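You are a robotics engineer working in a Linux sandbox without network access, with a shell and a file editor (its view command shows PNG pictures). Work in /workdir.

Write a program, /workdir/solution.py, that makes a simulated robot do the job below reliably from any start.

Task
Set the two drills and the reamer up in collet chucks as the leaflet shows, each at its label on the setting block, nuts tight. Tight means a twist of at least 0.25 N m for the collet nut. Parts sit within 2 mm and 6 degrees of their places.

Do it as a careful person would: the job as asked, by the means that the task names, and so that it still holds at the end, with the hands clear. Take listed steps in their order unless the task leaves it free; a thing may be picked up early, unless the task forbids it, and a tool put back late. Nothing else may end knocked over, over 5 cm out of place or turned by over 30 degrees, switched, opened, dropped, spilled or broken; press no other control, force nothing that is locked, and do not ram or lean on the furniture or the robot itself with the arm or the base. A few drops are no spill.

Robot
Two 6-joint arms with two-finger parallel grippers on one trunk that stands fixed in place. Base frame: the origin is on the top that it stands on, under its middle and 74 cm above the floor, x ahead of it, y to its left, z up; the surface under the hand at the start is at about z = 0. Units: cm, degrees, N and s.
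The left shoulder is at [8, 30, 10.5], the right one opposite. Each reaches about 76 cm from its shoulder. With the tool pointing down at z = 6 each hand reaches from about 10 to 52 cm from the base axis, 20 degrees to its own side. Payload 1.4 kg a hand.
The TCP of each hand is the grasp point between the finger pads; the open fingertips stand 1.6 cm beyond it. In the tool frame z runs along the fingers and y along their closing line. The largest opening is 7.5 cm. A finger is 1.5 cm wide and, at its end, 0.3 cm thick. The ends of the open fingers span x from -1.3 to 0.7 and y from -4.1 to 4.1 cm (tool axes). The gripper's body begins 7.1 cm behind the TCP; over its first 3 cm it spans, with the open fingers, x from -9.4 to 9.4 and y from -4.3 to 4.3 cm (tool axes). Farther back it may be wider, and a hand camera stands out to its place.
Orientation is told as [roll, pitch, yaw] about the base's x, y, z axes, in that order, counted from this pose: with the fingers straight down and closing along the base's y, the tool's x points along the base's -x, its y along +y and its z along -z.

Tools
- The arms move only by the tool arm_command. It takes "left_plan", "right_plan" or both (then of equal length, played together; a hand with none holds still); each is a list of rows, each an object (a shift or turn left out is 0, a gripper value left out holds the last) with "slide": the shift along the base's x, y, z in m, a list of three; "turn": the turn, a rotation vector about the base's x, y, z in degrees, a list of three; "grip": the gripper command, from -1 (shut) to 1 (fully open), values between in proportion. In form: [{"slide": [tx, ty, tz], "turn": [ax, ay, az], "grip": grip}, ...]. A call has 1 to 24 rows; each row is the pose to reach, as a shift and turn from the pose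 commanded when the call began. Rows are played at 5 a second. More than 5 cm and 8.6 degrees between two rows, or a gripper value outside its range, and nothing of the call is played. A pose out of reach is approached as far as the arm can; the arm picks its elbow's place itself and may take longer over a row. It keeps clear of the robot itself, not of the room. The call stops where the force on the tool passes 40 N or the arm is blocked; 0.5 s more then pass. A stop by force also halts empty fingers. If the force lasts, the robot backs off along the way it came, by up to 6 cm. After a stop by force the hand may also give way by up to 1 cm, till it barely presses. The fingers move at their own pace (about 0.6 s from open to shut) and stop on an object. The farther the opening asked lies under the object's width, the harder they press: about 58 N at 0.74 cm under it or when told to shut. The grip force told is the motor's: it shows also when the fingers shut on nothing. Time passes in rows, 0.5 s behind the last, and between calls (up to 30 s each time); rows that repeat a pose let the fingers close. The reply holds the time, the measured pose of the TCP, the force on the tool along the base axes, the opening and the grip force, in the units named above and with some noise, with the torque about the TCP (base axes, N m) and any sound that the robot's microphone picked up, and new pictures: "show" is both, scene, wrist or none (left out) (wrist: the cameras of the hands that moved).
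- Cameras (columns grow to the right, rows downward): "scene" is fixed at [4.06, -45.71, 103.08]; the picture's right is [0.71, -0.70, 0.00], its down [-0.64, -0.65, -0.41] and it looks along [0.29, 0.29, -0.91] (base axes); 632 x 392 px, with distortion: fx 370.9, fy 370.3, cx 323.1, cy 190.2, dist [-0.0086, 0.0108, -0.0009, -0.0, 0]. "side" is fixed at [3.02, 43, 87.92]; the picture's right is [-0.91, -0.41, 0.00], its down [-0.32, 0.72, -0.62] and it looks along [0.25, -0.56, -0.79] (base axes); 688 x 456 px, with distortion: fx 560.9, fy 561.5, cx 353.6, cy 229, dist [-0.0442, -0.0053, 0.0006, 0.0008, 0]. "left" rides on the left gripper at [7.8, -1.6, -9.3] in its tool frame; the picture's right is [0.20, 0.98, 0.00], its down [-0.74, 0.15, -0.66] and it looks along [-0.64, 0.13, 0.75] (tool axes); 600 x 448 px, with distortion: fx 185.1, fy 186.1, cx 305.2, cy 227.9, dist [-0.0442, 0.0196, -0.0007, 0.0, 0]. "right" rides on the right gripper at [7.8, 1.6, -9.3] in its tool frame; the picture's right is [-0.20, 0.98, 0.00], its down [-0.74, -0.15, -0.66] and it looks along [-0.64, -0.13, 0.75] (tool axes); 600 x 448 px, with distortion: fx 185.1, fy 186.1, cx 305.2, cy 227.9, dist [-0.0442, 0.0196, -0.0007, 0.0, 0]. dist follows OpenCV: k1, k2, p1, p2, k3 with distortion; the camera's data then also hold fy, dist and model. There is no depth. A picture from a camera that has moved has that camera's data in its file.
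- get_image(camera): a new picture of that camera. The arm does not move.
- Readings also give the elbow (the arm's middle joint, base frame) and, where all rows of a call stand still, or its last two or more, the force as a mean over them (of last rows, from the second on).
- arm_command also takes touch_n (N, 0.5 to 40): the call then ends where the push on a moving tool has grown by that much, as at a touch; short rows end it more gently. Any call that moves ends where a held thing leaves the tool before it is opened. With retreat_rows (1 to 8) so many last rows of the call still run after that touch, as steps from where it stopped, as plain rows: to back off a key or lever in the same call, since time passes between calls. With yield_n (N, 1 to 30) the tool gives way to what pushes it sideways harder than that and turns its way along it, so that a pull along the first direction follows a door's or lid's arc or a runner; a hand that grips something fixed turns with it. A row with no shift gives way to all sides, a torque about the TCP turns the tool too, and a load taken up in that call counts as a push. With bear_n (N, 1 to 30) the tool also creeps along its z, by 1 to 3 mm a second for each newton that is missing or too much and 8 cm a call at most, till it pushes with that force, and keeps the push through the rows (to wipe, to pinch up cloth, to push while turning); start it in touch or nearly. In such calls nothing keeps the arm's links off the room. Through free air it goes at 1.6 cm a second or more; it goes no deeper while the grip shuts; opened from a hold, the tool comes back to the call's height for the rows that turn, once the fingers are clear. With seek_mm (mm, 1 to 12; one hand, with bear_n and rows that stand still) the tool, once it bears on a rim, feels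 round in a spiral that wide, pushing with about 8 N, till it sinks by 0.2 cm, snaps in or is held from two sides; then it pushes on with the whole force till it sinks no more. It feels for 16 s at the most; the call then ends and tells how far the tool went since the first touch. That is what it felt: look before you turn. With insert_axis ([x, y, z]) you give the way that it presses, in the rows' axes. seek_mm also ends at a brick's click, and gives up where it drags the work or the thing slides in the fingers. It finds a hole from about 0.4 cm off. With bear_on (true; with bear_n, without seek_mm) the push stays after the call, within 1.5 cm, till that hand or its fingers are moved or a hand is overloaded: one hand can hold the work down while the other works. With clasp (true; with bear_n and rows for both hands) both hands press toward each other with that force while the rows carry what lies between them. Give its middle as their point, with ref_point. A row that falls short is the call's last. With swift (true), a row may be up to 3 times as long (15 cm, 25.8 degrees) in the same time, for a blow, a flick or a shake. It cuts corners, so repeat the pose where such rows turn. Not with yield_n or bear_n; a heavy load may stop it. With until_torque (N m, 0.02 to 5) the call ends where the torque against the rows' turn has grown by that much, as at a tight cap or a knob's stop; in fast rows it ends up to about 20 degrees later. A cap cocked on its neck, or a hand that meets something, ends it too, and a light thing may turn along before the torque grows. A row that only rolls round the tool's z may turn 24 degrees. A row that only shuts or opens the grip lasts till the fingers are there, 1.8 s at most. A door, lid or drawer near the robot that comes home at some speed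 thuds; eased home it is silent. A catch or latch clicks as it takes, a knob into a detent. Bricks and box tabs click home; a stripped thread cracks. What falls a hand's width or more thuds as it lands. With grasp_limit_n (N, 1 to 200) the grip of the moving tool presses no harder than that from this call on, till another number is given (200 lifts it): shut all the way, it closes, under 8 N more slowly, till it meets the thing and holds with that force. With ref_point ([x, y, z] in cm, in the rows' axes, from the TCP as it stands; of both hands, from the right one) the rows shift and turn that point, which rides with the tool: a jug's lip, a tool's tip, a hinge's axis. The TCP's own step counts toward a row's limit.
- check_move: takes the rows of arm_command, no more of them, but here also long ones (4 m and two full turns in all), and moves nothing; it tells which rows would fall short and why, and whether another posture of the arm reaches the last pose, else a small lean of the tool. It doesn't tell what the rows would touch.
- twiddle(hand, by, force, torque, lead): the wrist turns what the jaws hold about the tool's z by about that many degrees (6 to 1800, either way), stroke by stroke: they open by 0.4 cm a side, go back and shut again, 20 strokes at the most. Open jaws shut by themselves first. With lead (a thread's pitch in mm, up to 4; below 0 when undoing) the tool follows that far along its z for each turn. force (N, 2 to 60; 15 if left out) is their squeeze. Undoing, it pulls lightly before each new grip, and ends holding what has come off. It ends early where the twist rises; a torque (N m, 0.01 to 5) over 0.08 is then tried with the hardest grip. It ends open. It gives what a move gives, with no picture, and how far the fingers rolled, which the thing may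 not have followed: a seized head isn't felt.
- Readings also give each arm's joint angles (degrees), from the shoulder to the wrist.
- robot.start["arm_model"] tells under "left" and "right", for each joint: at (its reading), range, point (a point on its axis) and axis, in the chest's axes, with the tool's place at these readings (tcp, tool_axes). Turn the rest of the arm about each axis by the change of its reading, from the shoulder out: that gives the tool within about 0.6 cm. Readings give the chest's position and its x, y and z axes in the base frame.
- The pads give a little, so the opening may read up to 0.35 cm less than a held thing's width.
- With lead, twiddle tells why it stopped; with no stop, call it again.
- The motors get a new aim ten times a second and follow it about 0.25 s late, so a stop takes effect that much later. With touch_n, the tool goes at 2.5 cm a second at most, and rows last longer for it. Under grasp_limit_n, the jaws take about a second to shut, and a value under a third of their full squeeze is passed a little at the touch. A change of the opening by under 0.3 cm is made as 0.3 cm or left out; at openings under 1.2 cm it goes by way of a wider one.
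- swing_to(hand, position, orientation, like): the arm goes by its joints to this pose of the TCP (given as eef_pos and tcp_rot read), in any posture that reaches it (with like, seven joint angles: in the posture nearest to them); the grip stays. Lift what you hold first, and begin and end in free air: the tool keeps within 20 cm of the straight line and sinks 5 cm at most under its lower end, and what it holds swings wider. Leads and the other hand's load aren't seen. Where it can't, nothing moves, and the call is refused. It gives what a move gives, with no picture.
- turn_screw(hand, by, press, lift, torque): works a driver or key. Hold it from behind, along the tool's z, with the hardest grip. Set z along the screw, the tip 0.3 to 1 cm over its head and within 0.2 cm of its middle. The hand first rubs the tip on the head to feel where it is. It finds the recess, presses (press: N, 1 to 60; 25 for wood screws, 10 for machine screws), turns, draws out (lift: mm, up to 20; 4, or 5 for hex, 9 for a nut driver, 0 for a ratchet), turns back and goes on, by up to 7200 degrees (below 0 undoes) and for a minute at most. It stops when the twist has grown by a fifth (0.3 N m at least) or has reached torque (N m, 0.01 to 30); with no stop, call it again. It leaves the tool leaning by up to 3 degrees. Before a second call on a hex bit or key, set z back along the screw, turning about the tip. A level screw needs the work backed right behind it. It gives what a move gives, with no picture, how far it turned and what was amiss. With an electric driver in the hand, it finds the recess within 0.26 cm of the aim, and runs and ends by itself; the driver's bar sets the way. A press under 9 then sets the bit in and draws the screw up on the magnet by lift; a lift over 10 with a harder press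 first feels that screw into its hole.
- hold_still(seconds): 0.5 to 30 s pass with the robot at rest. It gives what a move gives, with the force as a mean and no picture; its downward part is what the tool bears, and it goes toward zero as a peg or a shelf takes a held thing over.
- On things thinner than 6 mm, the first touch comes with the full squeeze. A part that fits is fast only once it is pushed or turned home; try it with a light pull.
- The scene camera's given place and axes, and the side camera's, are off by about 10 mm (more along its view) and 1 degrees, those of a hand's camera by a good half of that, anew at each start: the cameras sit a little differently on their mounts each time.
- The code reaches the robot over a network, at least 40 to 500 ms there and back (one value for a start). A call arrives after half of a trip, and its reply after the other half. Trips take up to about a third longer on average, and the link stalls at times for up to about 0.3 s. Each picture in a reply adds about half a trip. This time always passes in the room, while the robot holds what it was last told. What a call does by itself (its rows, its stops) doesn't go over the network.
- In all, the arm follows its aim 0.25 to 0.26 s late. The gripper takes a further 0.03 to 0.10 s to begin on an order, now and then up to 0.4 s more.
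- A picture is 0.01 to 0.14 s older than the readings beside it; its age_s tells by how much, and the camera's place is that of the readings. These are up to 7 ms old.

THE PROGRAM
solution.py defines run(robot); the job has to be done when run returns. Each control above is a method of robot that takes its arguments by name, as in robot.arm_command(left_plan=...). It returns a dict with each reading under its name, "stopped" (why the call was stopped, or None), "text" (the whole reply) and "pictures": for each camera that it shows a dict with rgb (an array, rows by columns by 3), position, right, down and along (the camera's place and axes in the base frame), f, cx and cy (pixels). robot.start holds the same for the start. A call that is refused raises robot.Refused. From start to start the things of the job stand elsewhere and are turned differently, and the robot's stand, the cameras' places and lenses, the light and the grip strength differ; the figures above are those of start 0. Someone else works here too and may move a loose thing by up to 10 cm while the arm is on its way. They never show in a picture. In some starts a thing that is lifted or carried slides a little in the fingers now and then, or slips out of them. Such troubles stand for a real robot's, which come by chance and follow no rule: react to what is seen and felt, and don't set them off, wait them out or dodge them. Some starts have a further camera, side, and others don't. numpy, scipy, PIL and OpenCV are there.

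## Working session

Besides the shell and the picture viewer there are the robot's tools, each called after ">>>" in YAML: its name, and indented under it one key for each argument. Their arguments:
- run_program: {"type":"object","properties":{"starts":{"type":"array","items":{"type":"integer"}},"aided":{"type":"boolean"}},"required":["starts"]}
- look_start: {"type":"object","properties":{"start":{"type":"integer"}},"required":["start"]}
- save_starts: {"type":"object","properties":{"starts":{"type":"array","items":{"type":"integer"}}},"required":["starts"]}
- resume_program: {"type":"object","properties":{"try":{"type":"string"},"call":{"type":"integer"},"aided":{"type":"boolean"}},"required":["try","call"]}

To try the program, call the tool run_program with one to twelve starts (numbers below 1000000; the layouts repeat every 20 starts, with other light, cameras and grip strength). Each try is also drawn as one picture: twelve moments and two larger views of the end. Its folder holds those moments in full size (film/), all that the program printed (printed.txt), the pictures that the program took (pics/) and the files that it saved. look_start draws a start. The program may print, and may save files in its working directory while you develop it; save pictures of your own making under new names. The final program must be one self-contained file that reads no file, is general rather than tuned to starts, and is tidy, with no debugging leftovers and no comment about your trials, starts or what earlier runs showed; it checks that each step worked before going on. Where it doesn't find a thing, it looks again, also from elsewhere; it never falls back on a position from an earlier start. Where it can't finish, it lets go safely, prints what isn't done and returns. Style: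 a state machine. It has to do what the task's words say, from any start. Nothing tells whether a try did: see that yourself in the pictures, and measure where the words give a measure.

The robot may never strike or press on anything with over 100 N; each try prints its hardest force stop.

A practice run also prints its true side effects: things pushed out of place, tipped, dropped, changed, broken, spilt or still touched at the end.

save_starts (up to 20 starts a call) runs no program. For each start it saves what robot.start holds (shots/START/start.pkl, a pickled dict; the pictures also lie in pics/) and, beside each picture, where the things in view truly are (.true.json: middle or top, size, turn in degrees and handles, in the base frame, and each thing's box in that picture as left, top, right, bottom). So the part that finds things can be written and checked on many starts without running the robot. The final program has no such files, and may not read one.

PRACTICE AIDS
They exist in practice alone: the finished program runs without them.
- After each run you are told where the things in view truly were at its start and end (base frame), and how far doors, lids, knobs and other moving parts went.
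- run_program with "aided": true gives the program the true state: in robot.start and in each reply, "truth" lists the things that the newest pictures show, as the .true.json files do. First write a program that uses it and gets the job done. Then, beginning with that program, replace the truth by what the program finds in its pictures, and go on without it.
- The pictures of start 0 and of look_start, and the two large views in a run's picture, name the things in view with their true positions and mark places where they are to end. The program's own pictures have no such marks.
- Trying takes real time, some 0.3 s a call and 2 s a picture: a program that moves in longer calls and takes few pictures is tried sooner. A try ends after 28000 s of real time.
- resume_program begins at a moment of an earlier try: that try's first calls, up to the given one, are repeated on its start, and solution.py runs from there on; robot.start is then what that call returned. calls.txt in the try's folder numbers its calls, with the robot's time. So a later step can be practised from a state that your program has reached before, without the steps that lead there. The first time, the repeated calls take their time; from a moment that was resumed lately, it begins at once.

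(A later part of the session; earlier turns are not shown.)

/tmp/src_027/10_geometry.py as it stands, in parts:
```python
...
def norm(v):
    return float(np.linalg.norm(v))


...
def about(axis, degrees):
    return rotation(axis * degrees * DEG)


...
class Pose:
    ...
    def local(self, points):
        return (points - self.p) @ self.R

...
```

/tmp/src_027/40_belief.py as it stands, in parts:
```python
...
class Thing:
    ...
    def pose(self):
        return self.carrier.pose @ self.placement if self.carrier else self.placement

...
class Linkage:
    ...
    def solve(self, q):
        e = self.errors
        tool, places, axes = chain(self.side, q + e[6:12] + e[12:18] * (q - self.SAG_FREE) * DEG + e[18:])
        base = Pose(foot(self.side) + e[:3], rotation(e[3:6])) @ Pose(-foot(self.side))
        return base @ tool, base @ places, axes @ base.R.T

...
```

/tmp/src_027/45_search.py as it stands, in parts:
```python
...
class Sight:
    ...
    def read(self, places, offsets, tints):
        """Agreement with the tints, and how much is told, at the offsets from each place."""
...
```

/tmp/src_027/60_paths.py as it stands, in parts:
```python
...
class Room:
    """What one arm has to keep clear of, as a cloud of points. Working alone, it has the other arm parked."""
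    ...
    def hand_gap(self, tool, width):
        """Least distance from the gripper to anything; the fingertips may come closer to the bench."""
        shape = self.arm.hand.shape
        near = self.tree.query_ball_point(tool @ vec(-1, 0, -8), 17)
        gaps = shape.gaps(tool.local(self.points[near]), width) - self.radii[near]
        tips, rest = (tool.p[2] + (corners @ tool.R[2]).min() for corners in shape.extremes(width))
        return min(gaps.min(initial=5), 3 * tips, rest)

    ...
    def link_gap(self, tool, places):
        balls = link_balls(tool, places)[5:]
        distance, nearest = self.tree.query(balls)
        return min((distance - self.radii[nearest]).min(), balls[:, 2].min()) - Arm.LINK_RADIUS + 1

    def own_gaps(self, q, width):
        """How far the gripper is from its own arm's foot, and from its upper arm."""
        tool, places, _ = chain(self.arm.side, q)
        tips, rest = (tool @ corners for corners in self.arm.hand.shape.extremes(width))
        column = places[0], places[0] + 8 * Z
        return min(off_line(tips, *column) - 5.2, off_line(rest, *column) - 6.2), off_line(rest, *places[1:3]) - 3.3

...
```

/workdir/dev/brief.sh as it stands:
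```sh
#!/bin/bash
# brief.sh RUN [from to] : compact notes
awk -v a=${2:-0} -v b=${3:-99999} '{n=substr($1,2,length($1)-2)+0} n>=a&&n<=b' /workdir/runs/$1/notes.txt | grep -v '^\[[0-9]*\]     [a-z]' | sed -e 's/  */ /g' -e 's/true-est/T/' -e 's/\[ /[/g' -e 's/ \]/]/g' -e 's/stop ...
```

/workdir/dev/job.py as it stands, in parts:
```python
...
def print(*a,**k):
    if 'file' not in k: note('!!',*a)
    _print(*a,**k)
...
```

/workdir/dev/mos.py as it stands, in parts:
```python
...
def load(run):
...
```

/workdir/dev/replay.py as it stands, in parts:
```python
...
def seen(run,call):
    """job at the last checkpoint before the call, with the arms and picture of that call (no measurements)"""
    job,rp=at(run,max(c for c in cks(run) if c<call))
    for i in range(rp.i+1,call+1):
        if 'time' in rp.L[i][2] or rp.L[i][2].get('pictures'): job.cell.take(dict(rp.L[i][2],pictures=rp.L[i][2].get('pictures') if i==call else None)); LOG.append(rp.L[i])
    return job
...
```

```bash
cd /workdir && cat > dev/q1.py <<'EOF'
exec(open('/workdir/dev/replay.py').read())
exec(open('/workdir/dev/job.py').read())
run='027_start175'
L=load(run)
for i in (166,167,168,184):
    n,k,o=L[i]
    print(i,n,{a:b for a,b in k.items() if 'plan' not in a},[np.round(np.array(r['slide'])*100,2).tolist() for r in k['right_plan']][:12])
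    print(o['text'][:900])
EOF
python3 dev/q1.py; ls runs/027_start175 runs/027_start175/film | head -40; cat src/75_scout.py
```

```text
[-1] !! 166 arm_command {'show': 'none', 'touch_n': 10} [[-0.33, 0.02, -0.45], [-0.67, 0.04, -0.9], [-1.0, 0.06, -1.35], [-1.34, 0.08, -1.79], [-1.67, 0.11, -2.24], [-2.0, 0.13, -2.69], [-2.34, 0.15, -3.14], [-2.67, 0.17, -3.58], [-3.01, 0.19, -4.03], [-3.34, 0.21, -4.48], [-3.34, 0.21, -4.48], [-3.34, 0.21, -4.48]]
166 arm_command {'show': 'none', 'touch_n': 10} [[-0.33, 0.02, -0.45], [-0.67, 0.04, -0.9], [-1.0, 0.06, -1.35], [-1.34, 0.08, -1.79], [-1.67, 0.11, -2.24], [-2.0, 0.13, -2.69], [-2.34, 0.15, -3.14], [-2.67, 0.17, -3.58], [-3.01, 0.19, -4.03], [-3.34, 0.21, -4.48], [-3.34, 0.21, -4.48], [-3.34, 0.21, -4.48]]
[-1] !! time: 584.7
left_eef_pos: [14.68, 46.49, 18.71]
left_tcp_rot: [-1.0, -3.9, 70.7]
left_contact_force: [0.1, 0.1, 0.9]
left_mean force: [0.57, 0.38, 0.26]
left_wrist_torque: [0.01, -0.01, -0.02]
left_width: 7.5
left_grip_force: 0.1
left_joint angles: [-64.3, -11.1, 0.0, 99.7, 87.3, 89.4, 6.4]
left_elbow: [4.7, 27.2, 36.41]
right_eef_pos: [13.09, -28.07, 2.02]
right_tcp_rot: [34.0, -4.4, 93.4]
right_contact_force: [0.2, 0.4, 0.1]
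right_mean force: [1.01, 0.36, -0.06]
right_wrist_torque: [0.01, 0.01, -0.01]
right_width: 0.0
right_grip_force: 38.2
right_joint angles: [19.7, -3.3, 0.0, 142.1, 73.2, 77.4, -78.7]
right_elbow: [6.4, -29.82, 36.88]
right joints allow a turn about the tool's z of: [40.0, -30.0]
chest position: [-0.01, -0.03, 10.5]
chest axes: [[1.0, 0.0, 0.0], [0.0, 1.0, 0.0], [0.0, 0.0, 1.0]]
hardest press of base, trunk or arm so far: 42 N
time: 584.7
left_eef_pos: [14.68, 46.49, 18.71]
left_tcp_rot: [-1.0, -3.9, 70.7]
left_contact_force: [0.1, 0.1, 0.9]
left_mean force: [0.57, 0.38, 0.26]
left_wrist_torque: [0.01, -0.01, -0.02]
left_width: 7.5
left_grip_force: 0.1
left_joint angles: [-64.3, -11.1, 0.0, 99.7, 87.3, 89.4, 6.4]
left_elbow: [4.7, 27.2, 36.41]
right_eef_pos: [13.09, -28.07, 2.02]
right_tcp_rot: [34.0, -4.4, 93.4]
right_contact_force: [0.2, 0.4, 0.1]
right_mean force: [1.01, 0.36, -0.06]
right_wrist_torque: [0.01, 0.01, -0.01]
right_width: 0.0
right_grip_force: 38.2
right_joint angles: [19.7, -3.3, 0.0, 142.1, 73.2, 77.4, -78.7]
right_elbow: [6.4, -29.82, 36.88]
right joints allow a turn about the tool's z of: [40.0, -30.0]
chest position: [-0.01, -0.03, 10.5]
chest axes: [[1.0, 0.0, 0.0], [0.0, 1.0, 0.0], [0.0, 0.0, 1.0]]
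hardest press of base, trunk or arm so far: 42 N
[-1] !! 167 arm_command {'show': 'none', 'touch_n': 10} [[0.27, 0.21, -0.02], [0.27, 0.21, -0.02], [0.27, 0.21, -0.02]]
167 arm_command {'show': 'none', 'touch_n': 10} [[0.27, 0.21, -0.02], [0.27, 0.21, -0.02], [0.27, 0.21, -0.02]]
[-1] !! time: 586.0
left_eef_pos: [14.68, 46.49, 18.71]
left_tcp_rot: [-1.0, -3.9, 70.7]
left_contact_force: [0.3, -0.7, 0.8]
left_mean force: [0.71, 0.05, 0.2]
left_wrist_torque: [0.0, 0.01, -0.01]
left_width: 7.5
left_grip_force: 0.1
left_joint angles: [-64.3, -11.1, 0.0, 99.7, 87.3, 89.4, 6.4]
left_elbow: [4.7, 27.2, 36.41]
right_eef_pos: [13.4, -27.77, 1.94]
right_tcp_rot: [34.0, -4.8, 93.4]
right_contact_force: [0.4, 0.1, 0.1]
right_mean force: [-0.65, -0.28, -0.12]
right_wrist_torque: [0.0, -0.03, 0.02]
right_width: 0.0
right_grip_force: 38.2
right_joint angles: [19.9, -2.4, 0.0, 141.5, 72.9, 77.0, -78.7]
right_elbow: [6.8, -29.71, 36.89]
right joints allow a turn about the tool's z of: [40.0, -30.0]
chest position: [-0.01, -0.03, 10.5]
chest axes: [[1.0, 0.0, 0.0], [0.0, 1.0, 0.0], [0.0, 0.0, 1.0]]
hardest press of base, trunk or arm so far: 42 N
time: 586.0
left_eef_pos: [14.68, 46.49, 18.71]
left_tcp_rot: [-1.0, -3.9, 70.7]
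left_contact_force: [0.3, -0.7, 0.8]
left_mean force: [0.71, 0.05, 0.2]
left_wrist_torque: [0.0, 0.01, -0.01]
left_width: 7.5
left_grip_force: 0.1
left_joint angles: [-64.3, -11.1, 0.0, 99.7, 87.3, 89.4, 6.4]
left_elbow: [4.7, 27.2, 36.41]
right_eef_pos: [13.4, -27.77, 1.94]
right_tcp_rot: [34.0, -4.8, 93.4]
right_contact_force: [0.4, 0.1, 0.1]
right_mean force: [-0.65, -0.28, -0.12]
right_wrist_torque: [0.0, -0.03, 0.02]
right_width: 0.0
right_grip_force: 38.2
right_joint angles: [19.9, -2.4, 0.0, 141.5, 72.9, 77.0, -78.7]
right_elbow: [6.8, -29.71, 36.89]
right joints allow a turn about the tool's z of: [40.0, -30.0]
chest position: [-0.01, -0.03, 10.5]
chest axes: [[1.0, 0.0, 0.0], [0.0, 1.0, 0.0], [0.0, 0.0, 1.0]]
hardest press of base, trunk or arm so far: 42 N
[-1] !! 168 arm_command {'show': 'none', 'touch_n': 8} [[0.05, -0.49, -0.0], [0.1, -0.97, 0.0], [0.15, -1.46, 0.0], [0.2, -1.95, 0.0], [0.25, -2.43, 0.0], [0.3, -2.92, 0.01], [0.35, -3.41, 0.01], [0.39, -3.9, 0.01], [0.44, -4.39, 0.02], [0.49, -4.88, 0.02], [0.54, -5.36, 0.03], [0.58, -5.85, 0.03]]
168 arm_command {'show': 'none', 'touch_n': 8} [[0.05, -0.49, -0.0], [0.1, -0.97, 0.0], [0.15, -1.46, 0.0], [0.2, -1.95, 0.0], [0.25, -2.43, 0.0], [0.3, -2.92, 0.01], [0.35, -3.41, 0.01], [0.39, -3.9, 0.01], [0.44, -4.39, 0.02], [0.49, -4.88, 0.02], [0.54, -5.36, 0.03], [0.58, -5.85, 0.03]]
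[-1] !! time: 587.5
left_eef_pos: [14.7, 46.49, 18.71]
left_tcp_rot: [-1.0, -3.9, 70.7]
left_contact_force: [-0.7, 0.5, -0.4]
left_wrist_torque: [0.02, 0.0, -0.03]
left_width: 7.5
left_grip_force: 0.0
left_joint angles: [-64.3, -11.0, 0.0, 99.7, 87.3, 89.4, 6.4]
left_elbow: [4.7, 27.2, 36.41]
right_eef_pos: [13.76, -28.73, 1.92]
right_tcp_rot: [33.1, -4.6, 94.1]
right_contact_force: [-0.2, 2.8, 1.6]
right_wrist_torque: [0.03, 0.02, -0.01]
right_width: 0.0
right_grip_force: 37.9
right_joint angles: [17.3, -3.2, 0.0, 141.8, 73.1, 79.0, -81.3]
right_elbow: [6.5, -29.8, 36.9]
right joints allow a turn about the tool's z of: [50.0, -30.0]
the right forearm leant on something, up to 42 N
chest position: [-0.01, -0.03, 10.5]
chest axes: [[1.0, 0.0, 0.0001], [0.0, 1.0, -0.0001], [-0.0001, 0.0001, 1.0]]
hardest press of base, trunk or arm so far: 42 N
stopped in row 5 (right hand): the force on the tool 
time: 587.5
left_eef_pos: [14.7, 46.49, 18.71]
left_tcp_rot: [-1.0, -3.9, 70.7]
left_contact_force: [-0.7, 0.5, -0.4]
left_wrist_torque: [0.02, 0.0, -0.03]
left_width: 7.5
left_grip_force: 0.0
left_joint angles: [-64.3, -11.0, 0.0, 99.7, 87.3, 89.4, 6.4]
left_elbow: [4.7, 27.2, 36.41]
right_eef_pos: [13.76, -28.73, 1.92]
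right_tcp_rot: [33.1, -4.6, 94.1]
right_contact_force: [-0.2, 2.8, 1.6]
right_wrist_torque: [0.03, 0.02, -0.01]
right_width: 0.0
right_grip_force: 37.9
right_joint angles: [17.3, -3.2, 0.0, 141.8, 73.1, 79.0, -81.3]
right_elbow: [6.5, -29.8, 36.9]
right joints allow a turn about the tool's z of: [50.0, -30.0]
the right forearm leant on something, up to 42 N
chest position: [-0.01, -0.03, 10.5]
chest axes: [[1.0, 0.0, 0.0001], [0.0, 1.0, -0.0001], [-0.0001, 0.0001, 1.0]]
hardest press of base, trunk or arm so far: 42 N
stopped in row 5 (right hand): the force on the tool 
[-1] !! 184 arm_command {'show': 'none', 'touch_n': 8} [[-0.04, -0.51, -0.01], [-0.07, -1.02, -0.02], [-0.11, -1.53, -0.02], [-0.15, -2.04, -0.03], [-0.18, -2.55, -0.04], [-0.22, -3.06, -0.04], [-0.26, -3.57, -0.05], [-0.3, -4.08, -0.06], [-0.34, -4.59, -0.06], [-0.38, -5.1, -0.06], [-0.41, -5.61, -0.07], [-0.45, -6.13, -0.07]]
184 arm_command {'show': 'none', 'touch_n': 8} [[-0.04, -0.51, -0.01], [-0.07, -1.02, -0.02], [-0.11, -1.53, -0.02], [-0.15, -2.04, -0.03], [-0.18, -2.55, -0.04], [-0.22, -3.06, -0.04], [-0.26, -3.57, -0.05], [-0.3, -4.08, -0.06], [-0.34, -4.59, -0.06], [-0.38, -5.1, -0.06], [-0.41, -5.61, -0.07], [-0.45, -6.13, -0.07]]
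[-1] !! time: 651.0
left_eef_pos: [14.75, 46.33, 18.72]
left_tcp_rot: [-1.3, -4.3, 70.4]
left_contact_force: [-0.2, -0.5, 0.9]
left_wrist_torque: [-0.02, 0.01, -0.03]
left_width: 7.5
left_grip_force: 0.0
left_joint angles: [-64.2, -11.6, 0.0, 100.1, 87.1, 89.1, 6.2]
left_elbow: [4.59, 26.99, 36.4]
right_eef_pos: [14.0, -28.61, 1.84]
right_tcp_rot: [33.0, -4.8, 94.4]
right_contact_force: [-0.4, -0.1, 0.4]
right_wrist_torque: [-0.01, -0.04, 0.06]
right_width: 0.0
right_grip_force: 35.0
right_joint angles: [17.5, -2.5, 0.0, 141.3, 72.9, 78.9, -81.5]
right_elbow: [6.79, -29.81, 36.91]
right joints allow a turn about the tool's z of: [50.0, -30.0]
the right forearm leant on something, up to 43 N
chest position: [-0.01, -0.04, 10.5]
chest axes: [[1.0, -0.0001, 0.0], [0.0001, 1.0, 0.0], [0.0, 0.0, 1.0]]
hardest press of base, trunk or arm so far: 42 N
stopped in row 4 (right hand): the force on the too
time: 651.0
left_eef_pos: [14.75, 46.33, 18.72]
left_tcp_rot: [-1.3, -4.3, 70.4]
left_contact_force: [-0.2, -0.5, 0.9]
left_wrist_torque: [-0.02, 0.01, -0.03]
left_width: 7.5
left_grip_force: 0.0
left_joint angles: [-64.2, -11.6, 0.0, 100.1, 87.1, 89.1, 6.2]
left_elbow: [4.59, 26.99, 36.4]
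right_eef_pos: [14.0, -28.61, 1.84]
right_tcp_rot: [33.0, -4.8, 94.4]
right_contact_force: [-0.4, -0.1, 0.4]
right_wrist_torque: [-0.01, -0.04, 0.06]
right_width: 0.0
right_grip_force: 35.0
right_joint angles: [17.5, -2.5, 0.0, 141.3, 72.9, 78.9, -81.5]
right_elbow: [6.79, -29.81, 36.91]
right joints allow a turn about the tool's z of: [50.0, -30.0]
the right forearm leant on something, up to 43 N
chest position: [-0.01, -0.04, 10.5]
chest axes: [[1.0, -0.0001, 0.0], [0.0001, 1.0, 0.0], [0.0, 0.0, 1.0]]
hardest press of base, trunk or arm so far: 42 N
stopped in row 4 (right hand): the force on the too
runs/027_start175:
calls.txt
ck
film
film.png
log.pkl
notes.txt
pics
printed.txt
solution.py

runs/027_start175/film:
00_0s.png
01_25s.png
02_84s.png
03_124s.png
04_162s.png
05_210s.png
06_281s.png
07_376s.png
08_459s.png
09_572s.png
10_770s.png
11_841s.png
# ---------------------------------------------------------------- finding things in the pictures

def within_reach(places):
    return places[np.min([np.linalg.norm(places - foot(side), axis=1) for side in SIDES.values()], 0) < 64]


def detail(image):
    """How much each pixel stands out from its surroundings."""
    return np.linalg.norm(image - cv2.GaussianBlur(image, (0, 0), 6), axis=2)


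def blotches(details):
    return cv2.GaussianBlur(np.clip(details - 0.1, 0, 0.3), (0, 0), 3)


STANDING_TOOL = 0.48    # the support from which a tool is taken to stand in a known hole
BENCH = within_reach(grid((2, 68), (-92, 70), 0.6))
WIDE_BENCH = grid((14, 74), (-68, 40), 1.2)
FIXTURES = {LEAFLET: 'leaflet', TOOL_STAND: 'tool stand', CHUCK_STAND: 'chuck stand'}


class Scout:
    """One search: the pictures taken for it, the places that hint at a part, and those looked at in vain."""

    def __init__(self, chart, lost_at=None):
        self.chart, self.cell, self.lost_at = chart, chart.cell, lost_at
        self.views, self.hints, self.refuted = [], [], []
        self.overview = self.change = None
        self.places = within_reach(grid((4, 64), (-86, 62), 2))
        self.coverage = np.zeros(len(self.places))
        self.looks = 0

    @property
    def lenience(self):
        """How far a rating may fall short; it grows as the search goes on."""
        return 0.015 * np.clip(self.looks + len(self.refuted) - 4, 0, 10)

    def handy(self, places):
        """Which places are worth searching; their ring widens with every look."""
        return self.chart.handy(places, 53 + 2 * self.looks) if self.chart.block else True

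    def fresh(self, places):
        """Which of these have not been looked at in vain."""
        refuted = [apart(places, place) > 3 for place, margin in self.refuted if margin <= -self.lenience]
        return np.all([self.handy(places), *refuted], 0)

    def add(self, view):
        self.views = [*self.views[:9], *self.views[9:][-5:], self.chart.bearings(view)]
        told = Sight(self.cell, view).read(self.places + Z, np.zeros((1, 3)), np.array([RED]))[:, 0, 1]
        self.coverage += told ** 3

    def uncovered(self, view):
        """The pixels of a picture that show neither an arm nor a known part."""
        others = [thing for thing in self.cell.things if thing not in self.chart.parts]
        return 1 - view.spread(self.cell.hidden(view.camera, view.ends(), others), 7)

    def compare(self, view):
        """Take hints from what has changed in the fixed camera's picture since all was last in order."""
        self.add(view)
        self.overview = view
        if not self.chart.overviews:
            return
        earlier, free = self.chart.overviews[0]
        free = free * self.uncovered(view)
        change = np.log((view.blurred(0.9) + 8) / (earlier.blurred(0.9) + 8)) * free[..., None]
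        self.change = np.dstack([cv2.dilate(np.linalg.norm(change, axis=2), np.ones((3, 3))), free])
        self.review(view, np.linalg.norm(change, axis=2) > 0.3)
        change = blotches(np.minimum(detail(change), 1.5 * detail(np.log(view.blurred(0.9) + 8))) * free)
        spots = BENCH + np.outer(self.chart.ground(BENCH) + 1, Z)
        strength = view.values(change, spots) * self.handy(spots)
        while strength.max() > 0.012 and len(self.hints) < 5:
            self.hints.append(spots[strength.argmax()])
            strength[apart(spots, self.hints[-1]) < 6] = 0

    def review(self, view, changed):
        """Forget a stand that has been moved, and what stood in it."""
        for stand in self.chart.stands:
            if view.values(changed.astype(np.float32), stand.pose @ stand.shape.skin[:, :3]).mean() > 0.25:
                for part in self.chart.loose:
                    if stand.shape.solids[-1].distance(stand.pose.local(part.pose.p)) < 0.5:
                        self.chart.forget(part)
                self.chart.forget(stand)
                self.lost_at = None

    def novelty(self, part):
        """A change in the fixed camera's picture speaks for a part's place; none, against one that has been carried."""
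        if self.change is None:
            return 0.0
        points, camera = part.pose @ part.shape.cloud, self.overview.camera
        change, free = self.overview.values(self.change, points).T
        free *= self.overview.frames(camera.pose.local(points))
        free *= ~self.cell.behind_things(camera.pose.p, points + 0.2 * Z, [part])
        share = (free * np.clip(change / 0.25, 0, 1)).sum() / (free.sum() + 1e-6)
        return np.interp(share, (0.45, 0.9), (-0.25 if part.hold else 0, 0.1)) * min(4 * free.mean(), 1)

    def conclude(self):
        for view in self.cell.recall([self.overview]) if not self.chart.missing else ():
            self.chart.overviews.append((view, self.uncovered(view)))

    def sights(self, views):
        return [Sight(self.cell, view) for view in self.cell.recall(views)]

    def remeasure(self):
        for view in self.cell.recall(self.views):
            self.chart.bearings(view)

    def next_spot(self):
        """The part of the bench most worth a further look."""
        self.looks += 1
        centre, reach = (self.lost_at, 12) if self.lost_at is not None else (vec(28, -10, 0), 40)
        want = np.exp(-1.5 * self.coverage - apart(self.places, centre) / reach)
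        want *= (self.chart.ground(self.places) < 1) & self.handy(self.places)
        gaps = apart(self.places[:, None], self.places)
        best = (np.exp(-(gaps / 8) ** 2) @ want * np.sqrt(want)).argmax()
        self.coverage += 0.5 * np.exp(-(gaps[best] / 6) ** 2)
        return self.places[best]

    def find_fixtures(self):
        cell, fixed = self.cell, self.chart.fixed
        if BLOCK not in fixed:
            found = [(*best, view) for view in cell.recall(self.views)
                     for best in search([Sight(cell, view)], BLOCK, BENCH)]
            score, pose, view = max(found, key=lambda item: item[0], default=(0, None, None))
            if score < 0.45:
                return
            fixed[BLOCK] = cell.add('block', BLOCK, pose, spread_of((1.5, 1.5, 0.02), (0.02, 0.02, 3)))
            self.views.insert(0, self.views.pop(self.views.index(view)))
            self.remeasure()
        known = len(fixed)
        for shape, name in FIXTURES.items():
            for score, pose in search(self.sights(self.views), shape, WIDE_BENCH) if shape not in fixed else ():
                if score > 0.5:
                    fixed[shape] = cell.add(name, shape, pose, spread_of((0.8, 0.8, 0.02), (0.02, 0.02, 3)))
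                if score > 0.5 and shape is LEAFLET:
                    cell.add('wall', WALL, Pose(pose @ vec(0, 9.65, 0), fixed[BLOCK].pose.R), np.zeros(6))
        if len(fixed) > known:
            self.remeasure()

    def find_tools(self):
        """Tell the tools in their stand apart by their colours."""
        parts = [part for part in self.chart.missing if part.shape in TOOLS]
        holes = [hole.place for hole in self.chart.vacant(self.chart.holes(TOOLS[0]))]
        if parts and holes and self.lost_at is None:
            sights = self.sights(self.views)
            scores = np.array([likeness(sights, part.shape, np.eye(3), np.array(holes)) for part in parts])
            for i, j in zip(*linear_sum_assignment(-scores)):
                self.chart.admit(parts[i], Pose(holes[j]))

    def oddity(self, places):
        """The place that stands out most from the bare bench in the fixed camera's picture, and by how much."""
        spots = places + 1.5 * Z
        for view in self.cell.recall([self.overview]):
            free = 1 - view.spread(self.cell.hidden(view.camera, view.ends()), 9)
            odd = blotches(detail(np.log(view.blurred(0.9) + 8)) * free)
            at, *around = (view.values(odd, spots + way) for way in (0, *ring(6.5, 0, 16)[:, :3]))
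        strength = 5 * (at - np.max(around, 0))
        return strength.max(), spots[strength.argmax()]

    def find_parts(self):
        """Enter the parts that plainly stand upright. Gives the likeliest place for another, or None."""
        self.find_tools()
        places, leads = BENCH[self.fresh(BENCH)], []
        for kind in dict.fromkeys(part.kind for part in self.chart.missing):
            parts = [part for part in self.chart.missing if part.kind is kind]
            for score, pose in search(self.sights(self.views), kind.shape, places, len(parts) + 2):
                if parts and score > kind.least and pose.axis[2] > 0.99 and self.lost_at is None \
                        and kind not in TOOL_KINDS:
                    self.chart.admit(parts.pop(), pose)
                elif parts:
                    leads.append((min(score / kind.least, 1.5), pose @ kind.shape.centre))
        least = np.clip(0.35 + 0.15 * (len(self.refuted) - self.looks), 0.25, 0.9)
        leads = [lead for lead in (*leads, self.oddity(places)) if lead[0] > least] + [(0.3, hint) for hint in self.hints]
        if self.lost_at is not None:
            below = self.lost_at * (1, 1, 0)
            leads.append((0.7, below + Z * (self.chart.ground(below[None])[0] + 1)))
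            leads = [(worth + 1.2 * any(apart(hint, place) < 5 for hint in self.hints) - apart(below, place) / 40, place)
                     for worth, place in leads]
        leads = [lead for lead in leads if self.chart.missing and self.fresh(lead[1])]
        return max(leads, key=lambda lead: lead[0])[1] if leads else None

    def resting(self, shape, place):
        """For each way that a shape can be turned, the places near a spot where it would stay so."""
        ground = self.chart.ground(grid((-12, 12), (-12, 12), 0.25) + place).reshape(97, 97)
        props = cv2.dilate(ground, np.ones((5, 5)))
        shifts = grid((-3.6, 3.6), (-3.6, 3.6), 0.3)
        points = np.vstack([shape.corners, shape.cloud[::len(shape.cloud) // 80 + 1]]) - shape.centre
        turns = [about(Z, yaw) @ rest.pose.R for rest in RESTS[shape]
                 for yaw in range(0, rest.yaws.stop, max(rest.yaws.step // 2, 1))]
        ways = [way for way in sphere(1500) if 0 < way[2] < 0.9] if shape in TOOLS else sphere(300)
        for i, R in enumerate(turns + [turning(Z, way) for way in ways if ground[16:-16, 16:-16].any()]):
            cloud, places = points @ R.T, place * (1, 1, 0) + shifts - R @ shape.centre
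            cells = tuple(np.rint((shifts[:, None, :2] + cloud[:, :2] + 12) / 0.25).astype(int).T[::-1])
            needed, level, under = ground[cells].T - cloud[:, 2], -cloud[:, 2].min(), props[cells].T
            if i < len(turns):
                yield R, places[(needed > level + 0.3).mean(1) < 0.2] + level * Z
            touching = needed.max(1)[:, None] + cloud[:, 2] - under < 0.12
            borne = (touching @ (cloud @ ring(1, 0, 8)[:, :3].T > -0.35)).all(1) & (touching * under).any(1)
            yield R, (places + np.outer(needed.max(1), Z))[borne]

    def guesses(self, sights, part, place):
        """The likeliest poses of a part near a place: at rest on something, propped up, or in a hole."""
        shape, found, chosen = part.shape, [], []
        for R, places in self.resting(shape, place):
            if len(places):
                scores = agreement(sights, shape, R, places)
                pose = Pose(places[scores.argmax()], R)
                found.append((scores.max() + 0.1 * self.chart.at_rest(shape, pose), pose))
        for _, pose in sorted(found, key=lambda item: -item[0]):
            alike = [other for other in chosen if abs(other.axis[2] - pose.axis[2]) < 0.2]
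            if len(chosen) < 7 and len(alike) < 3 and all(angle(pose.axis, other.axis) > 14 for other in alike):
                chosen.append(pose)
        berths = self.chart.vacant(self.chart.berths(part.kind), part)
        return chosen + [Pose(berth.place) for berth in berths if apart(berth.place, place) < 5]

    def fit(self, part, guess, views):
        self.chart.admit(part, guess)
        for view in self.cell.recall(views):
            self.cell.measure(view, part, 0.2)

    def rating(self, part, guess, views, sights):
        """By how much a part, fitted to all the views from a guess, passes for being there."""
        with self.cell.kalman.supposing():
            self.fit(part, guess, views)
            fits = [fit for view in self.cell.recall(views) if (fit := self.cell.align(view, part)[0])]
            support = sum(fit.support * fit.length for fit in fits) / (sum(fit.length for fit in fits) + 40)
            rating = support + agreement(sights, part.shape, part.pose.R, part.pose.p[None])[0] / 2 + self.novelty(part)
            needed = STANDING_TOOL if part.shape in TOOLS and part.carrier else part.kind.sure
        self.chart.forget(part)
        return rating + 0.08 * self.chart.at_rest(part.shape, guess) - needed

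    def examine(self, place, views):
        """Which missing part the views show best near a place: its rating, the part and its rough pose."""
        sights = self.sights(views)
        parts = {part.kind: part for part in self.chart.missing}.values()
        guesses = [(part, pose @ spin) for part in parts
                   for pose in self.guesses(sights, part, place) for spin in part.spins]
        rated = [(self.rating(*guess, views, sights), *guess) for guess in guesses]
        return max(rated, key=lambda item: item[0], default=(-1, None, None))

    def accept(self, part, guess, views):
        self.fit(part, guess, views)
        for view in self.cell.recall(views):
            self.chart.read_ends(view, part)
        self.hints = [hint for hint in self.hints if apart(hint, part.centre) > 6]
        self.chart.seated(part)
```

```bash
cd /workdir && cat > dev/q2.py <<'EOF'
import pickle,glob,sys,re,os
exec(open('/workdir/dev/lib.py').read())
for d in sorted(glob.glob('/workdir/runs/02[2-9]*')+glob.glob('/workdir/runs/0[3-9]*')):
    if len(sys.argv)>1 and not any(os.path.basename(d).startswith(a) for a in sys.argv[1:]): continue
    try: L=load(os.path.basename(d))
    except Exception as e: print(d,e); continue
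    ev=[]
    for i,(n,k,o) in enumerate(L):
        t=o.get('text','') if isinstance(o,dict) else ''
        m=re.findall(r'the (\w+) ([\w ]+?) (leant on [^\n]*)',t)
        if m: ev.append((i,m,o.get(m[0][0]+'_joint angles'),o.get(m[0][0]+'_eef_pos')))
    t=[o.get('text','') for n,k,o in L if isinstance(o,dict) and 'hardest' in o.get('text','')]
    print(os.path.basename(d),re.findall(r'hardest press[^\n]*',t[-1]) if t else '',len(ev))
    for e in ev[:12]: print('   ',e)
EOF
python3 dev/q2.py; cat dev/lean.py | head -20
```

```text
022_start111  0
022_start112  8
    (20, [('right', 'upper arm', 'leant on something, up to 8 N')], [-70.5, -13.9, 0.0, 100.0, 83.1, 93.4, 0.0], [11.7, -49.04, 19.38])
    (21, [('right', 'upper arm', 'leant on something, up to 8 N')], [-70.5, -13.9, 0.0, 100.0, 83.1, 93.4, 0.0], [11.7, -49.04, 19.38])
    (346, [('right', 'upper arm', 'leant on something, up to 7 N')], [-69.7, -14.4, 0.0, 100.5, 83.3, 94.0, 1.8], [11.85, -48.71, 19.33])
    (347, [('right', 'upper arm', 'leant on something, up to 6 N')], [-69.7, -14.4, 0.0, 100.5, 83.3, 94.0, 1.8], [11.85, -48.7, 19.33])
    (386, [('left', 'forearm', 'leant on something, up to 13 N')], [83.1, 35.1, 0.0, 53.9, 79.8, 85.6, -12.7], [10.77, -11.8, 14.09])
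    (387, [('left', 'forearm', 'leant on something, up to 12 N')], [-35.6, -4.5, 0.0, 93.0, 85.1, 89.6, -0.5], [24.38, 43.08, 19.11])
    (400, [('left', 'forearm', 'leant on something, up to 19 N')], [81.4, 40.1, 0.0, 44.6, 78.8, 110.9, 44.1], [15.99, -15.67, 15.06])
    (401, [('left', 'forearm', 'leant on something, up to 17 N')], [78.6, 40.4, 0.0, 50.8, 68.5, 68.0, -39.5], [12.04, -18.61, 12.51])
022_start123  2
    (170, [('right', 'upper arm', 'leant on something, up to 4 N')], [-72.6, -14.3, 0.0, 100.3, 82.3, 87.3, -2.3], [12.58, -48.98, 19.38])
    (421, [('left', 'forearm', 'leant on something, up to 6 N')], [82.5, 33.1, 0.0, 59.6, 60.2, 85.6, -6.9], [11.58, -17.91, 14.07])
023_start101  0
023_start104  0
023_start106  0
023_start111  0
023_start112  0
023_start123  0
024_start102  0
024_start108  0
024_start114  0
024_start116  0
024_start118  0
024_start119  0
025_start141  0
025_start144  0
025_start149  1
    (342, [('left', 'forearm', 'leant on something, up to 5 N')], [82.8, 37.6, 0.0, 63.1, -8.5, 142.7, 6.4], [26.53, -28.85, 27.69])
025_start150  4
    (12, [('right', 'forearm', 'leant on something, up to 5 N')], [83.9, 30.2, 0.0, 60.0, 63.4, 99.3, 22.6], [12.0, 16.5, 15.83])
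    (13, [('right', 'forearm', 'leant on something, up to 4 N')], [35.8, 31.2, 0.0, 62.4, 76.3, 100.4, 47.9], [39.83, -5.38, 13.02])
    (807, [('right', 'forearm', 'leant on something, up to 12 N')], [84.1, 29.1, 0.0, 58.0, 63.0, 91.7, 7.2], [10.78, 16.97, 17.82])
    (808, [('right', 'forearm', 'leant on something, up to 10 N')], [78.0, 43.1, 0.0, 43.4, 69.5, 68.6, -36.8], [12.98, 20.24, 14.06])
026_start160  0
026_start165  0
026_start167  0
026_start173  0
026_start175  0
026_start177  0
027_start175 ['hardest press of base, trunk or arm so far: 42 N'] 29
    (117, [('right', 'forearm', 'leant on something, up to 43 N')], [17.4, -2.6, 0.0, 141.4, 72.7, 78.7, -81.3], [13.98, -28.57, 1.79])
    (118, [('right', 'forearm', 'leant on something, up to 8 N')], [17.5, -2.5, 0.0, 141.3, 73.0, 78.8, -81.2], [13.93, -28.57, 1.86])
    (120, [('right', 'forearm', 'leant on something, up to 10 N')], [17.5, -2.4, 0.0, 141.2, 73.2, 78.8, -81.2], [13.91, -28.58, 1.9])
    (121, [('right', 'forearm', 'leant on something, up to 10 N')], [14.5, -1.3, 0.0, 129.8, 84.4, 80.0, -83.1], [16.56, -28.75, 6.05])
    (133, [('right', 'forearm', 'leant on something, up to 41 N')], [17.4, -2.9, 0.0, 141.7, 73.2, 79.0, -81.4], [13.72, -28.71, 1.91])
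    (134, [('right', 'forearm', 'leant on something, up to 11 N')], [17.4, -3.0, 0.0, 141.7, 73.2, 79.0, -81.4], [13.71, -28.71, 1.93])
    (136, [('right', 'forearm', 'leant on something, up to 11 N')], [17.4, -3.0, 0.0, 141.7, 73.2, 78.9, -81.3], [13.7, -28.71, 1.93])
    (137, [('right', 'forearm', 'leant on something, up to 11 N')], [14.4, -1.9, 0.0, 130.3, 84.5, 80.3, -83.3], [16.37, -28.89, 6.06])
    (151, [('right', 'forearm', 'leant on something, up to 43 N')], [17.4, -2.7, 0.0, 141.2, 73.2, 79.3, -81.1], [13.99, -28.75, 1.97])
    (152, [('right', 'forearm', 'leant on something, up to 9 N')], [17.3, -2.7, 0.0, 141.1, 73.6, 79.1, -81.1], [13.89, -28.71, 2.07])
    (154, [('right', 'forearm', 'leant on something, up to 8 N')], [17.3, -2.7, 0.0, 141.1, 73.6, 79.1, -81.1], [13.9, -28.71, 2.07])
    (155, [('right', 'forearm', 'leant on something, up to 7 N')], [14.4, -1.8, 0.0, 129.4, 85.0, 80.3, -83.1], [16.59, -28.84, 6.34])
027_start180  0
027_start183  0
027_start185  3
    (93, [('right', 'forearm', 'leant on something, up to 5 N')], [61.2, -6.5, 0.0, 116.4, 72.7, 141.7, 91.5], [26.26, -14.57, 12.91])
    (95, [('right', 'forearm', 'leant on something, up to 4 N')], [61.2, -6.6, 0.0, 116.6, 72.3, 141.7, 91.4], [26.3, -14.57, 12.86])
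    (103, [('right', 'forearm', 'leant on something, up to 4 N')], [61.0, -5.9, 0.0, 115.4, 73.2, 142.3, 92.1], [26.61, -14.51, 13.24])
027_start193  1
    (77, [('right', 'forearm', 'leant on something, up to 8 N')], [65.1, -1.9, 0.0, 134.2, 51.6, 139.6, -83.5], [29.22, -16.79, 10.06])
027_start195  0
exec(open('/workdir/dev/lib.py').read())
import glob,re
def qs(o,n): return np.delete(np.array(o[n+'_joint angles'],float),2)
def segs(side,q):
    tool,pl,_=chain(side,q); return tool,[pl[0]+Z*1,pl[1],pl[2],pl[3],pl[4],tool@vec(-4.4,0,-11),tool@vec(-2,0,-4)]
names=['foot','upper','fore','knuck','wrist','hand']
def sd(a,b,c,d):
    s=np.linspace(0,1,25)[:,None]; return np.linalg.norm((a+(b-a)*s)[:,None]-(c+(d-c)*s)[None],axis=2).min()
def closest(o):
    (_,A),(_,B)=segs(1.,qs(o,'left')),segs(-1.,qs(o,'right'))
    return min((sd(A[i],A[i+1],B[j],B[j+1]),'L'+names[i],'R'+names[j]) for i in range(6) for j in range(6))
if __name__=='__main__':
  for d in sorted(glob.glob('/workdir/runs/'+sys.argv[1]+'*')):
    try: L=pickle.load(open(d+'/log.pkl','rb'))
    except Exception as e: continue
    last=None; free=[]
    for i,(n,k,o) in enumerate(L):
        if 'left_joint angles' not in o: continue
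        ls=[l for l in o.get('text','').split('\n') if 'would meet' in l or 'leant' in l]
        c=closest(o)
```

View /workdir/runs/027_start175/film/11_841s.png

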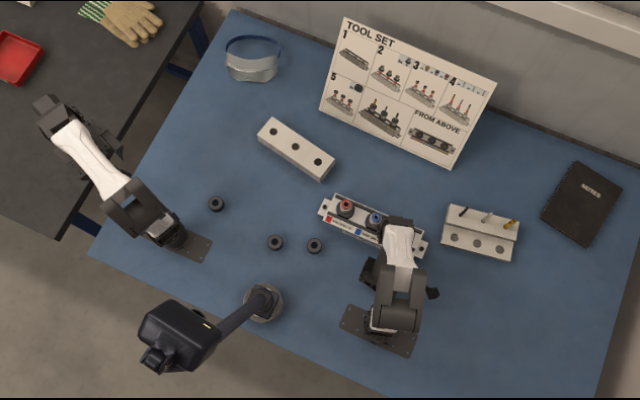

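```bash
cd /workdir && cat > dev/q3.py <<'EOF'
exec(open('/workdir/dev/replay.py').read())
exec(open('/workdir/dev/job.py').read())
for a in sys.argv[1:]:
    run,c,name=a.split(':'); c=int(c)
    job=seen(run,c); arm=getattr(job.cell,name)
    tool,pl,ax=arm.linkage.solve(arm.linkage.q)
    print(a,'q',np.round(arm.linkage.q),'tcp',np.round(tool.p,1),'knuckle',np.round(pl[3],1),'wrist',np.round(pl[4],1),file=sys.stderr)
    room=Room(arm); print('  gaps hand %.1f link %.1f own %s'%(room.hand_gap(tool,arm.width),room.link_gap(tool,pl),np.round(room.own_gaps(arm.linkage.q,arm.width),1)),file=sys.stderr)
    # frames: link4 (after the pitch joint), link5 (after lean)
    q=arm.linkage.q; side=arm.side
    R4=about(Z,-side*q[0])@about(Y,q[1]+q[2]+q[3]-180); R5=R4@about(X,side*(q[4]-90))
    for th in job.cell.things:
        P=th.pose@th.shape.cloud
        d=np.linalg.norm(P-pl[4],axis=1); 
        if d.min()<11:
            p=P[d.argmin()]
            print('   ',th.name,'d wrist %.1f'%d.min(),np.round(p,1),'in link4',np.round((p-pl[4])@R4,1),'link5',np.round((p-pl[4])@R5,1),'tool',np.round(tool.local(p),1),file=sys.stderr)
EOF
python3 dev/q3.py 027_start175:117:right 027_start175:168:right 027_start185:93:right 027_start193:77:right 2>&1 >/dev/null; W=170 dev/brief.sh 027_start185 80 110;  W=170 dev/brief.sh 027_start193 50 90
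```

```text
027_start175:117:right q [ 17.  -3. 141.  73.  79. -81.] tcp [ 13.9 -28.9   2.4] knuckle [ 27.1 -23.2  22.3] wrist [ 23.3 -24.5  16.1]
  gaps hand 0.1 link 5.4 own [1.7 2.7]
    chuck d wrist 9.0 [ 29.6 -25.8   9.8] in link4 [ 8.1 -3.2 -2.4] link5 [ 8.1 -3.6 -1.8] tool [ -2.9  -8.8 -15. ]
    small collet d wrist 10.8 [ 30.3 -18.1  10.9] in link4 [10.1  4.   0.1] link5 [10.1  4.  -0.7] tool [-10.7  -8.8 -16.3]
027_start175:168:right q [ 17.  -3. 142.  73.  79. -81.] tcp [ 14.  -29.1   2.4] knuckle [ 27.2 -23.2  22.3] wrist [ 23.3 -24.5  16.2]
  gaps hand 0.1 link 5.4 own [1.6 2.5]
    chuck d wrist 9.1 [ 29.6 -25.9   9.8] in link4 [ 8.1 -3.2 -2.4] link5 [ 8.1 -3.6 -1.8] tool [ -3.   -8.8 -15. ]
    small collet d wrist 10.9 [ 30.3 -18.1  10.9] in link4 [10.1  4.   0.1] link5 [10.1  4.  -0.7] tool [-10.7  -8.8 -16.3]
027_start185:93:right q [ 61.  -6. 116.  73. 142.  92.] tcp [ 26.2 -14.4  13.1] knuckle [16.9 -9.  34.1] wrist [17.  -9.2 26.7]
  gaps hand -2.2 link 2.2 own [15.1 14.8]
027_start193:77:right q [ 65.  -2. 134.  52. 140. -84.] tcp [ 29.2 -17.   10.3] knuckle [15.6 -8.4 24.4] wrist [15.4 -9.2 17.1]
  gaps hand 1.5 link 3.2 own [12.3 13.2]
[84] watch [-7.43 20.29 7.07]
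[86] track r chuck [26.37 -15. 10.34] yaw -20.7 tilt 1.2 T [-0.67 0.3 -0.04] yaw -73.0 tilt 2 sup 0.52 len 343 off 2.2
[86] track l chuck [26.16 -15.04 10.44] yaw -19.8 tilt 2.1 T [-0.46 0.34 -0.14] yaw -73.0 tilt 2 sup 0.59 len 184 off 1.4
[86] == INSERT t=269
[88] track r chuck [26.52 -14.79 9.98] yaw -96.5 tilt 2.5 T [-0.62 0.29 0.02] yaw -69.0 tilt 0 sup 0.55 len 352 off 1.1
[88] track l chuck [26.29 -14.85 10.07] yaw -94.8 tilt 1.4 T [-0.39 0.35 -0.07] yaw -69.0 tilt 0 sup 0.54 len 177 off 1.6
[90] track r chuck [27.26 -15.21 9.98] yaw 67.6 tilt 8.1 T [-0.36 0.81 0.12] yaw 10.0 tilt 2 sup 0.57 len 408 off 2.0
[90] track l chuck [27.26 -14.83 10.17] yaw 67.5 tilt 1.4 T [-0.36 0.43 -0.07] yaw 10.0 tilt 2 sup 0.62 len 161 off 0.9
[92] track r chuck [25.74 -14.81 9.2] yaw 34.1 tilt 7.1 T [-0.14 0.41 0.1] yaw -73.0 tilt 2 sup 0.55 len 360 off 1.5
[92] track l chuck [25.89 -14.73 9.4] yaw 34.4 tilt 1.6 T [-0.29 0.33 -0.1] yaw -73.0 tilt 2 sup 0.50 len 204 off 0.9
[94] track r chuck [26.22 -14.23 9.83] yaw -12.1 tilt 0.5 T [-0.32 0.23 -0.13] yaw -119.0 tilt 0 NOFIT
[94] track r chuck [26.21 -14.24 9.84] yaw -13.3 tilt 0.7 T [-0.31 0.24 -0.14] yaw -119.0 tilt 0 sup 0.42 len 332 off 2.1
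[94] track l chuck [26.21 -14.24 9.84] yaw -13.6 tilt 0.7 T [-0.31 0.24 -0.14] yaw -119.0 tilt 0 sup 0.64 len 175 off 0.4
[96] track r chuck [26.26 -14.21 9.78] yaw -13.9 tilt 0.9 T [-0.36 0.21 -0.08] yaw -119.0 tilt 1 NOFIT
[96] track r chuck [26.25 -14.21 9.78] yaw -14.9 tilt 1.0 T [-0.35 0.21 -0.08] yaw -119.0 tilt 1 sup 0.41 len 329 off 1.2
[96] track l chuck [26.25 -14.21 9.78] yaw -14.9 tilt 1.0 T [-0.35 0.21 -0.08] yaw -119.0 tilt 1 sup 0.62 len 174 off 0.5
[96] load [0.69 3.68 0.99] F [0.6 0.3 -4.] w 3.17
[97] play p [26.22 -14.32 13.03] w 3.17 F [0. -0.7 -3.3] T [-0.03 0. 0.]
[98] load [0.69 3.68 1.03] 0.0 F [0. -0.7 -3.3] w 3.17
[99] watch [-7.47 20.51 6.86]
[100] track r chuck [26.05 -13.83 10.34] yaw -63.7 tilt 10.0 T [-0.05 0.03 0.16] yaw -119.0 tilt 1 sup 0.51 len 311 off 1.8
[100] track l chuck [26.37 -14.17 10.57] yaw -61.6 tilt 2.0 T [-0.37 0.37 -0.07] yaw -119.0 tilt 1 sup 0.65 len 171 off 2.2
[100] !back chuck [26.37 -14.17 10.57] yaw -61.6 tilt 2.0 T [-0.37 0.37 -0.07] yaw -119.0 tilt 1
[102] track r chuck [26.2 -15.72 9.71] yaw 38.3 tilt 4.1 T [-0.7 0.32 -0.01] yaw -73.0 tilt 2 sup 0.54 len 346 off 1.2
[102] track l chuck [25.91 -15.77 9.81] yaw 38.1 tilt 3.1 T [-0.41 0.37 -0.11] yaw -73.0 tilt 2 sup 0.62 len 200 off 1.2
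[104] track r chuck [26.85 -14.45 10.05] yaw -27.3 tilt 1.0 T [-0.55 0.45 -0.05] yaw -120.0 tilt 1 sup 0.51 len 309 off 2.5
[104] track l chuck [26.66 -14.41 10.14] yaw -28.9 tilt 1.4 T [-0.36 0.41 -0.14] yaw -120.0 tilt 1 sup 0.67 len 173 off 1.4
[106] track r chuck [26.35 -14.81 9.44] yaw -101.2 tilt 1.6 T [-0.55 0.51 -0.04] yaw -106.0 tilt 1 sup 0.57 len 354 off 2.3
[106] track l chuck [26.22 -14.84 9.56] yaw -101.7 tilt 0.4 T [-0.42 0.54 -0.16] yaw -106.0 tilt 1 sup 0.71 len 190 off 0.9
[108] track r chuck [26.23 -15.14 9.33] yaw 6.2 tilt 3.5 T [-0.53 0.24 -0.03] yaw -21.0 tilt 2 sup 0.56 len 363 off 1.5
[108] track l chuck [26.2 -15.61 9.5] yaw 4.5 tilt 4.1 T [-0.5 0.71 -0.2] yaw -21.0 tilt 2 sup 0.60 len 163 off 1.3
[110] track r chuck [26.4 -15.14 9.24] yaw -16.7 tilt 1.5 T [-0.4 0.54 -0.14] yaw -41.0 tilt 4 NOFIT
[110] track r chuck [26.68 -14.78 9.16] yaw 11.9 tilt 3.3 T [-0.68 0.18 -0.06] yaw -41.0 tilt 4 sup 0.49 len 343 off 4.1
[110] track l chuck [26.4 -15.08 9.2] yaw 12.1 tilt 2.7 T [-0.4 0.48 -0.1] yaw -41.0 tilt 4 sup 0.61 len 149 off 1.1
[110] load [0.07 3.11 2.74] F [1.22 -1.09 -2.58] w 3.17
[50] watch None
[51] track r chuck [30.59 -17.6 10.43] yaw 95.1 tilt 2.4 T [0.41 -0.3 0.07] yaw -82.0 tilt 3 sup 0.74 len 339 off 2.3
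[51] == INSERT t=179
[56] load [0.29 5.03 2.26] F [-0.7 0.4 -4.7] w 3.1
[57] play p [29.64 -17.39 14.47] w 3.1 F [-0.3 -0.5 -3.9] T [0.04 0.01 -0.01]
[57] load [0.29 5.03 2.26] -1.03 F [-0.3 -0.5 -3.9] w 3.1
[59] watch None
[60] track r chuck [30.6 -17.67 10.37] yaw 96.7 tilt 2.2 T [0.4 -0.23 0.13] yaw -82.0 tilt 2 sup 0.78 len 327 off 0.3
[60] !back chuck [30.6 -17.67 10.37] yaw 96.7 tilt 2.2 T [0.4 -0.23 0.13] yaw -82.0 tilt 2
[65] load [0.26 5.06 2.16] F [-0.9 0.3 -4.9] w 3.1
[66] play p [29.64 -17.41 14.52] w 3.1 F [-0.4 -0.1 -4.6] T [0.08 0.03 0.03]
[66] load [0.26 5.05 2.17] -1.05 F [-0.4 -0.1 -4.6] w 3.1
[68] watch None
[69] track r chuck [30.61 -17.64 10.37] yaw 97.1 tilt 2.2 T [0.39 -0.26 0.23] yaw -82.0 tilt 2 sup 0.79 len 327 off 0.2
[69] !back chuck [30.61 -17.64 10.37] yaw 97.1 tilt 2.2 T [0.39 -0.26 0.23] yaw -82.0 tilt 2
[74] load [0.27 5.05 2.2] F [-0.1 0. -4.5] w 3.1
[75] play p [29.64 -17.42 14.53] w 3.1 F [-0.3 0.2 -5.3] T [0.04 0.04 0.05]
[75] load [0.27 5.05 2.2] -1.05 F [-0.3 0.2 -5.3] w 3.1
[76] play p [29.46 -17.1 9.57] w 3.1 F [-0.4 -0.8 0.86] T [-0.17 0.02 -0.12]
[76] load [0.69 0.29 4.45] 0.0 F [-0.4 -0.8 0.86] w 3.1
[76] !seek 4 False
[78] watch [9.85 20.13 11.83]
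[80] track r chuck [30.58 -17.68 5.87] yaw 91.6 tilt 2.1 T [0.32 -0.32 0.13] yaw -87.0 tilt 2 sup 0.76 len 333 off 2.2
[80] track l chuck [30.58 -17.68 5.87] yaw 91.6 tilt 2.1 T [0.32 -0.32 0.13] yaw -87.0 tilt 2 NOFIT
[80] track l chuck [30.51 -17.71 6.17] yaw 89.1 tilt 4.0 T [0.39 -0.29 -0.17] yaw -87.0 tilt 2 sup 0.47 len 124 off 1.1
[80] !back chuck [30.51 -17.71 6.17] yaw 89.1 tilt 4.0 T [0.39 -0.29 -0.17] yaw -87.0 tilt 2
[82] track r chuck [30.79 -17.41 10.11] yaw 93.3 tilt 2.5 T [0.41 -0.29 -0.31] yaw -86.0 tilt 2 sup 0.78 len 345 off 4.5
[82] track l chuck [30.67 -17.4 9.9] yaw 91.6 tilt 1.0 T [0.53 -0.3 -0.1] yaw -86.0 tilt 2 sup 0.61 len 219 off 1.3
[86] load [0.09 4.42 0.4] F [0.02 1.28 -4.5] w 3.1
[87] play p [29.12 -17.14 13.36] w 3.1 F [0.9 -0.3 -3.8] T [0.07 0.05 -0.02]
[88] load [0.04 3.38 0.03] 0.62 F [0.9 -0.3 -3.8] w 3.1
[89] stopped: row 10 (right hand): the force on the tool changed by as much as was asked; the
[89] play p [29.12 -17.25 10.51] w 3.1 F [0.6 -0.1 -2.2] T [-0.02 -0.05 -0.02]
[90] load [0.1 0.63 0.68] 3.37 F [0.6 -0.1 -2.2] w 3.1
```

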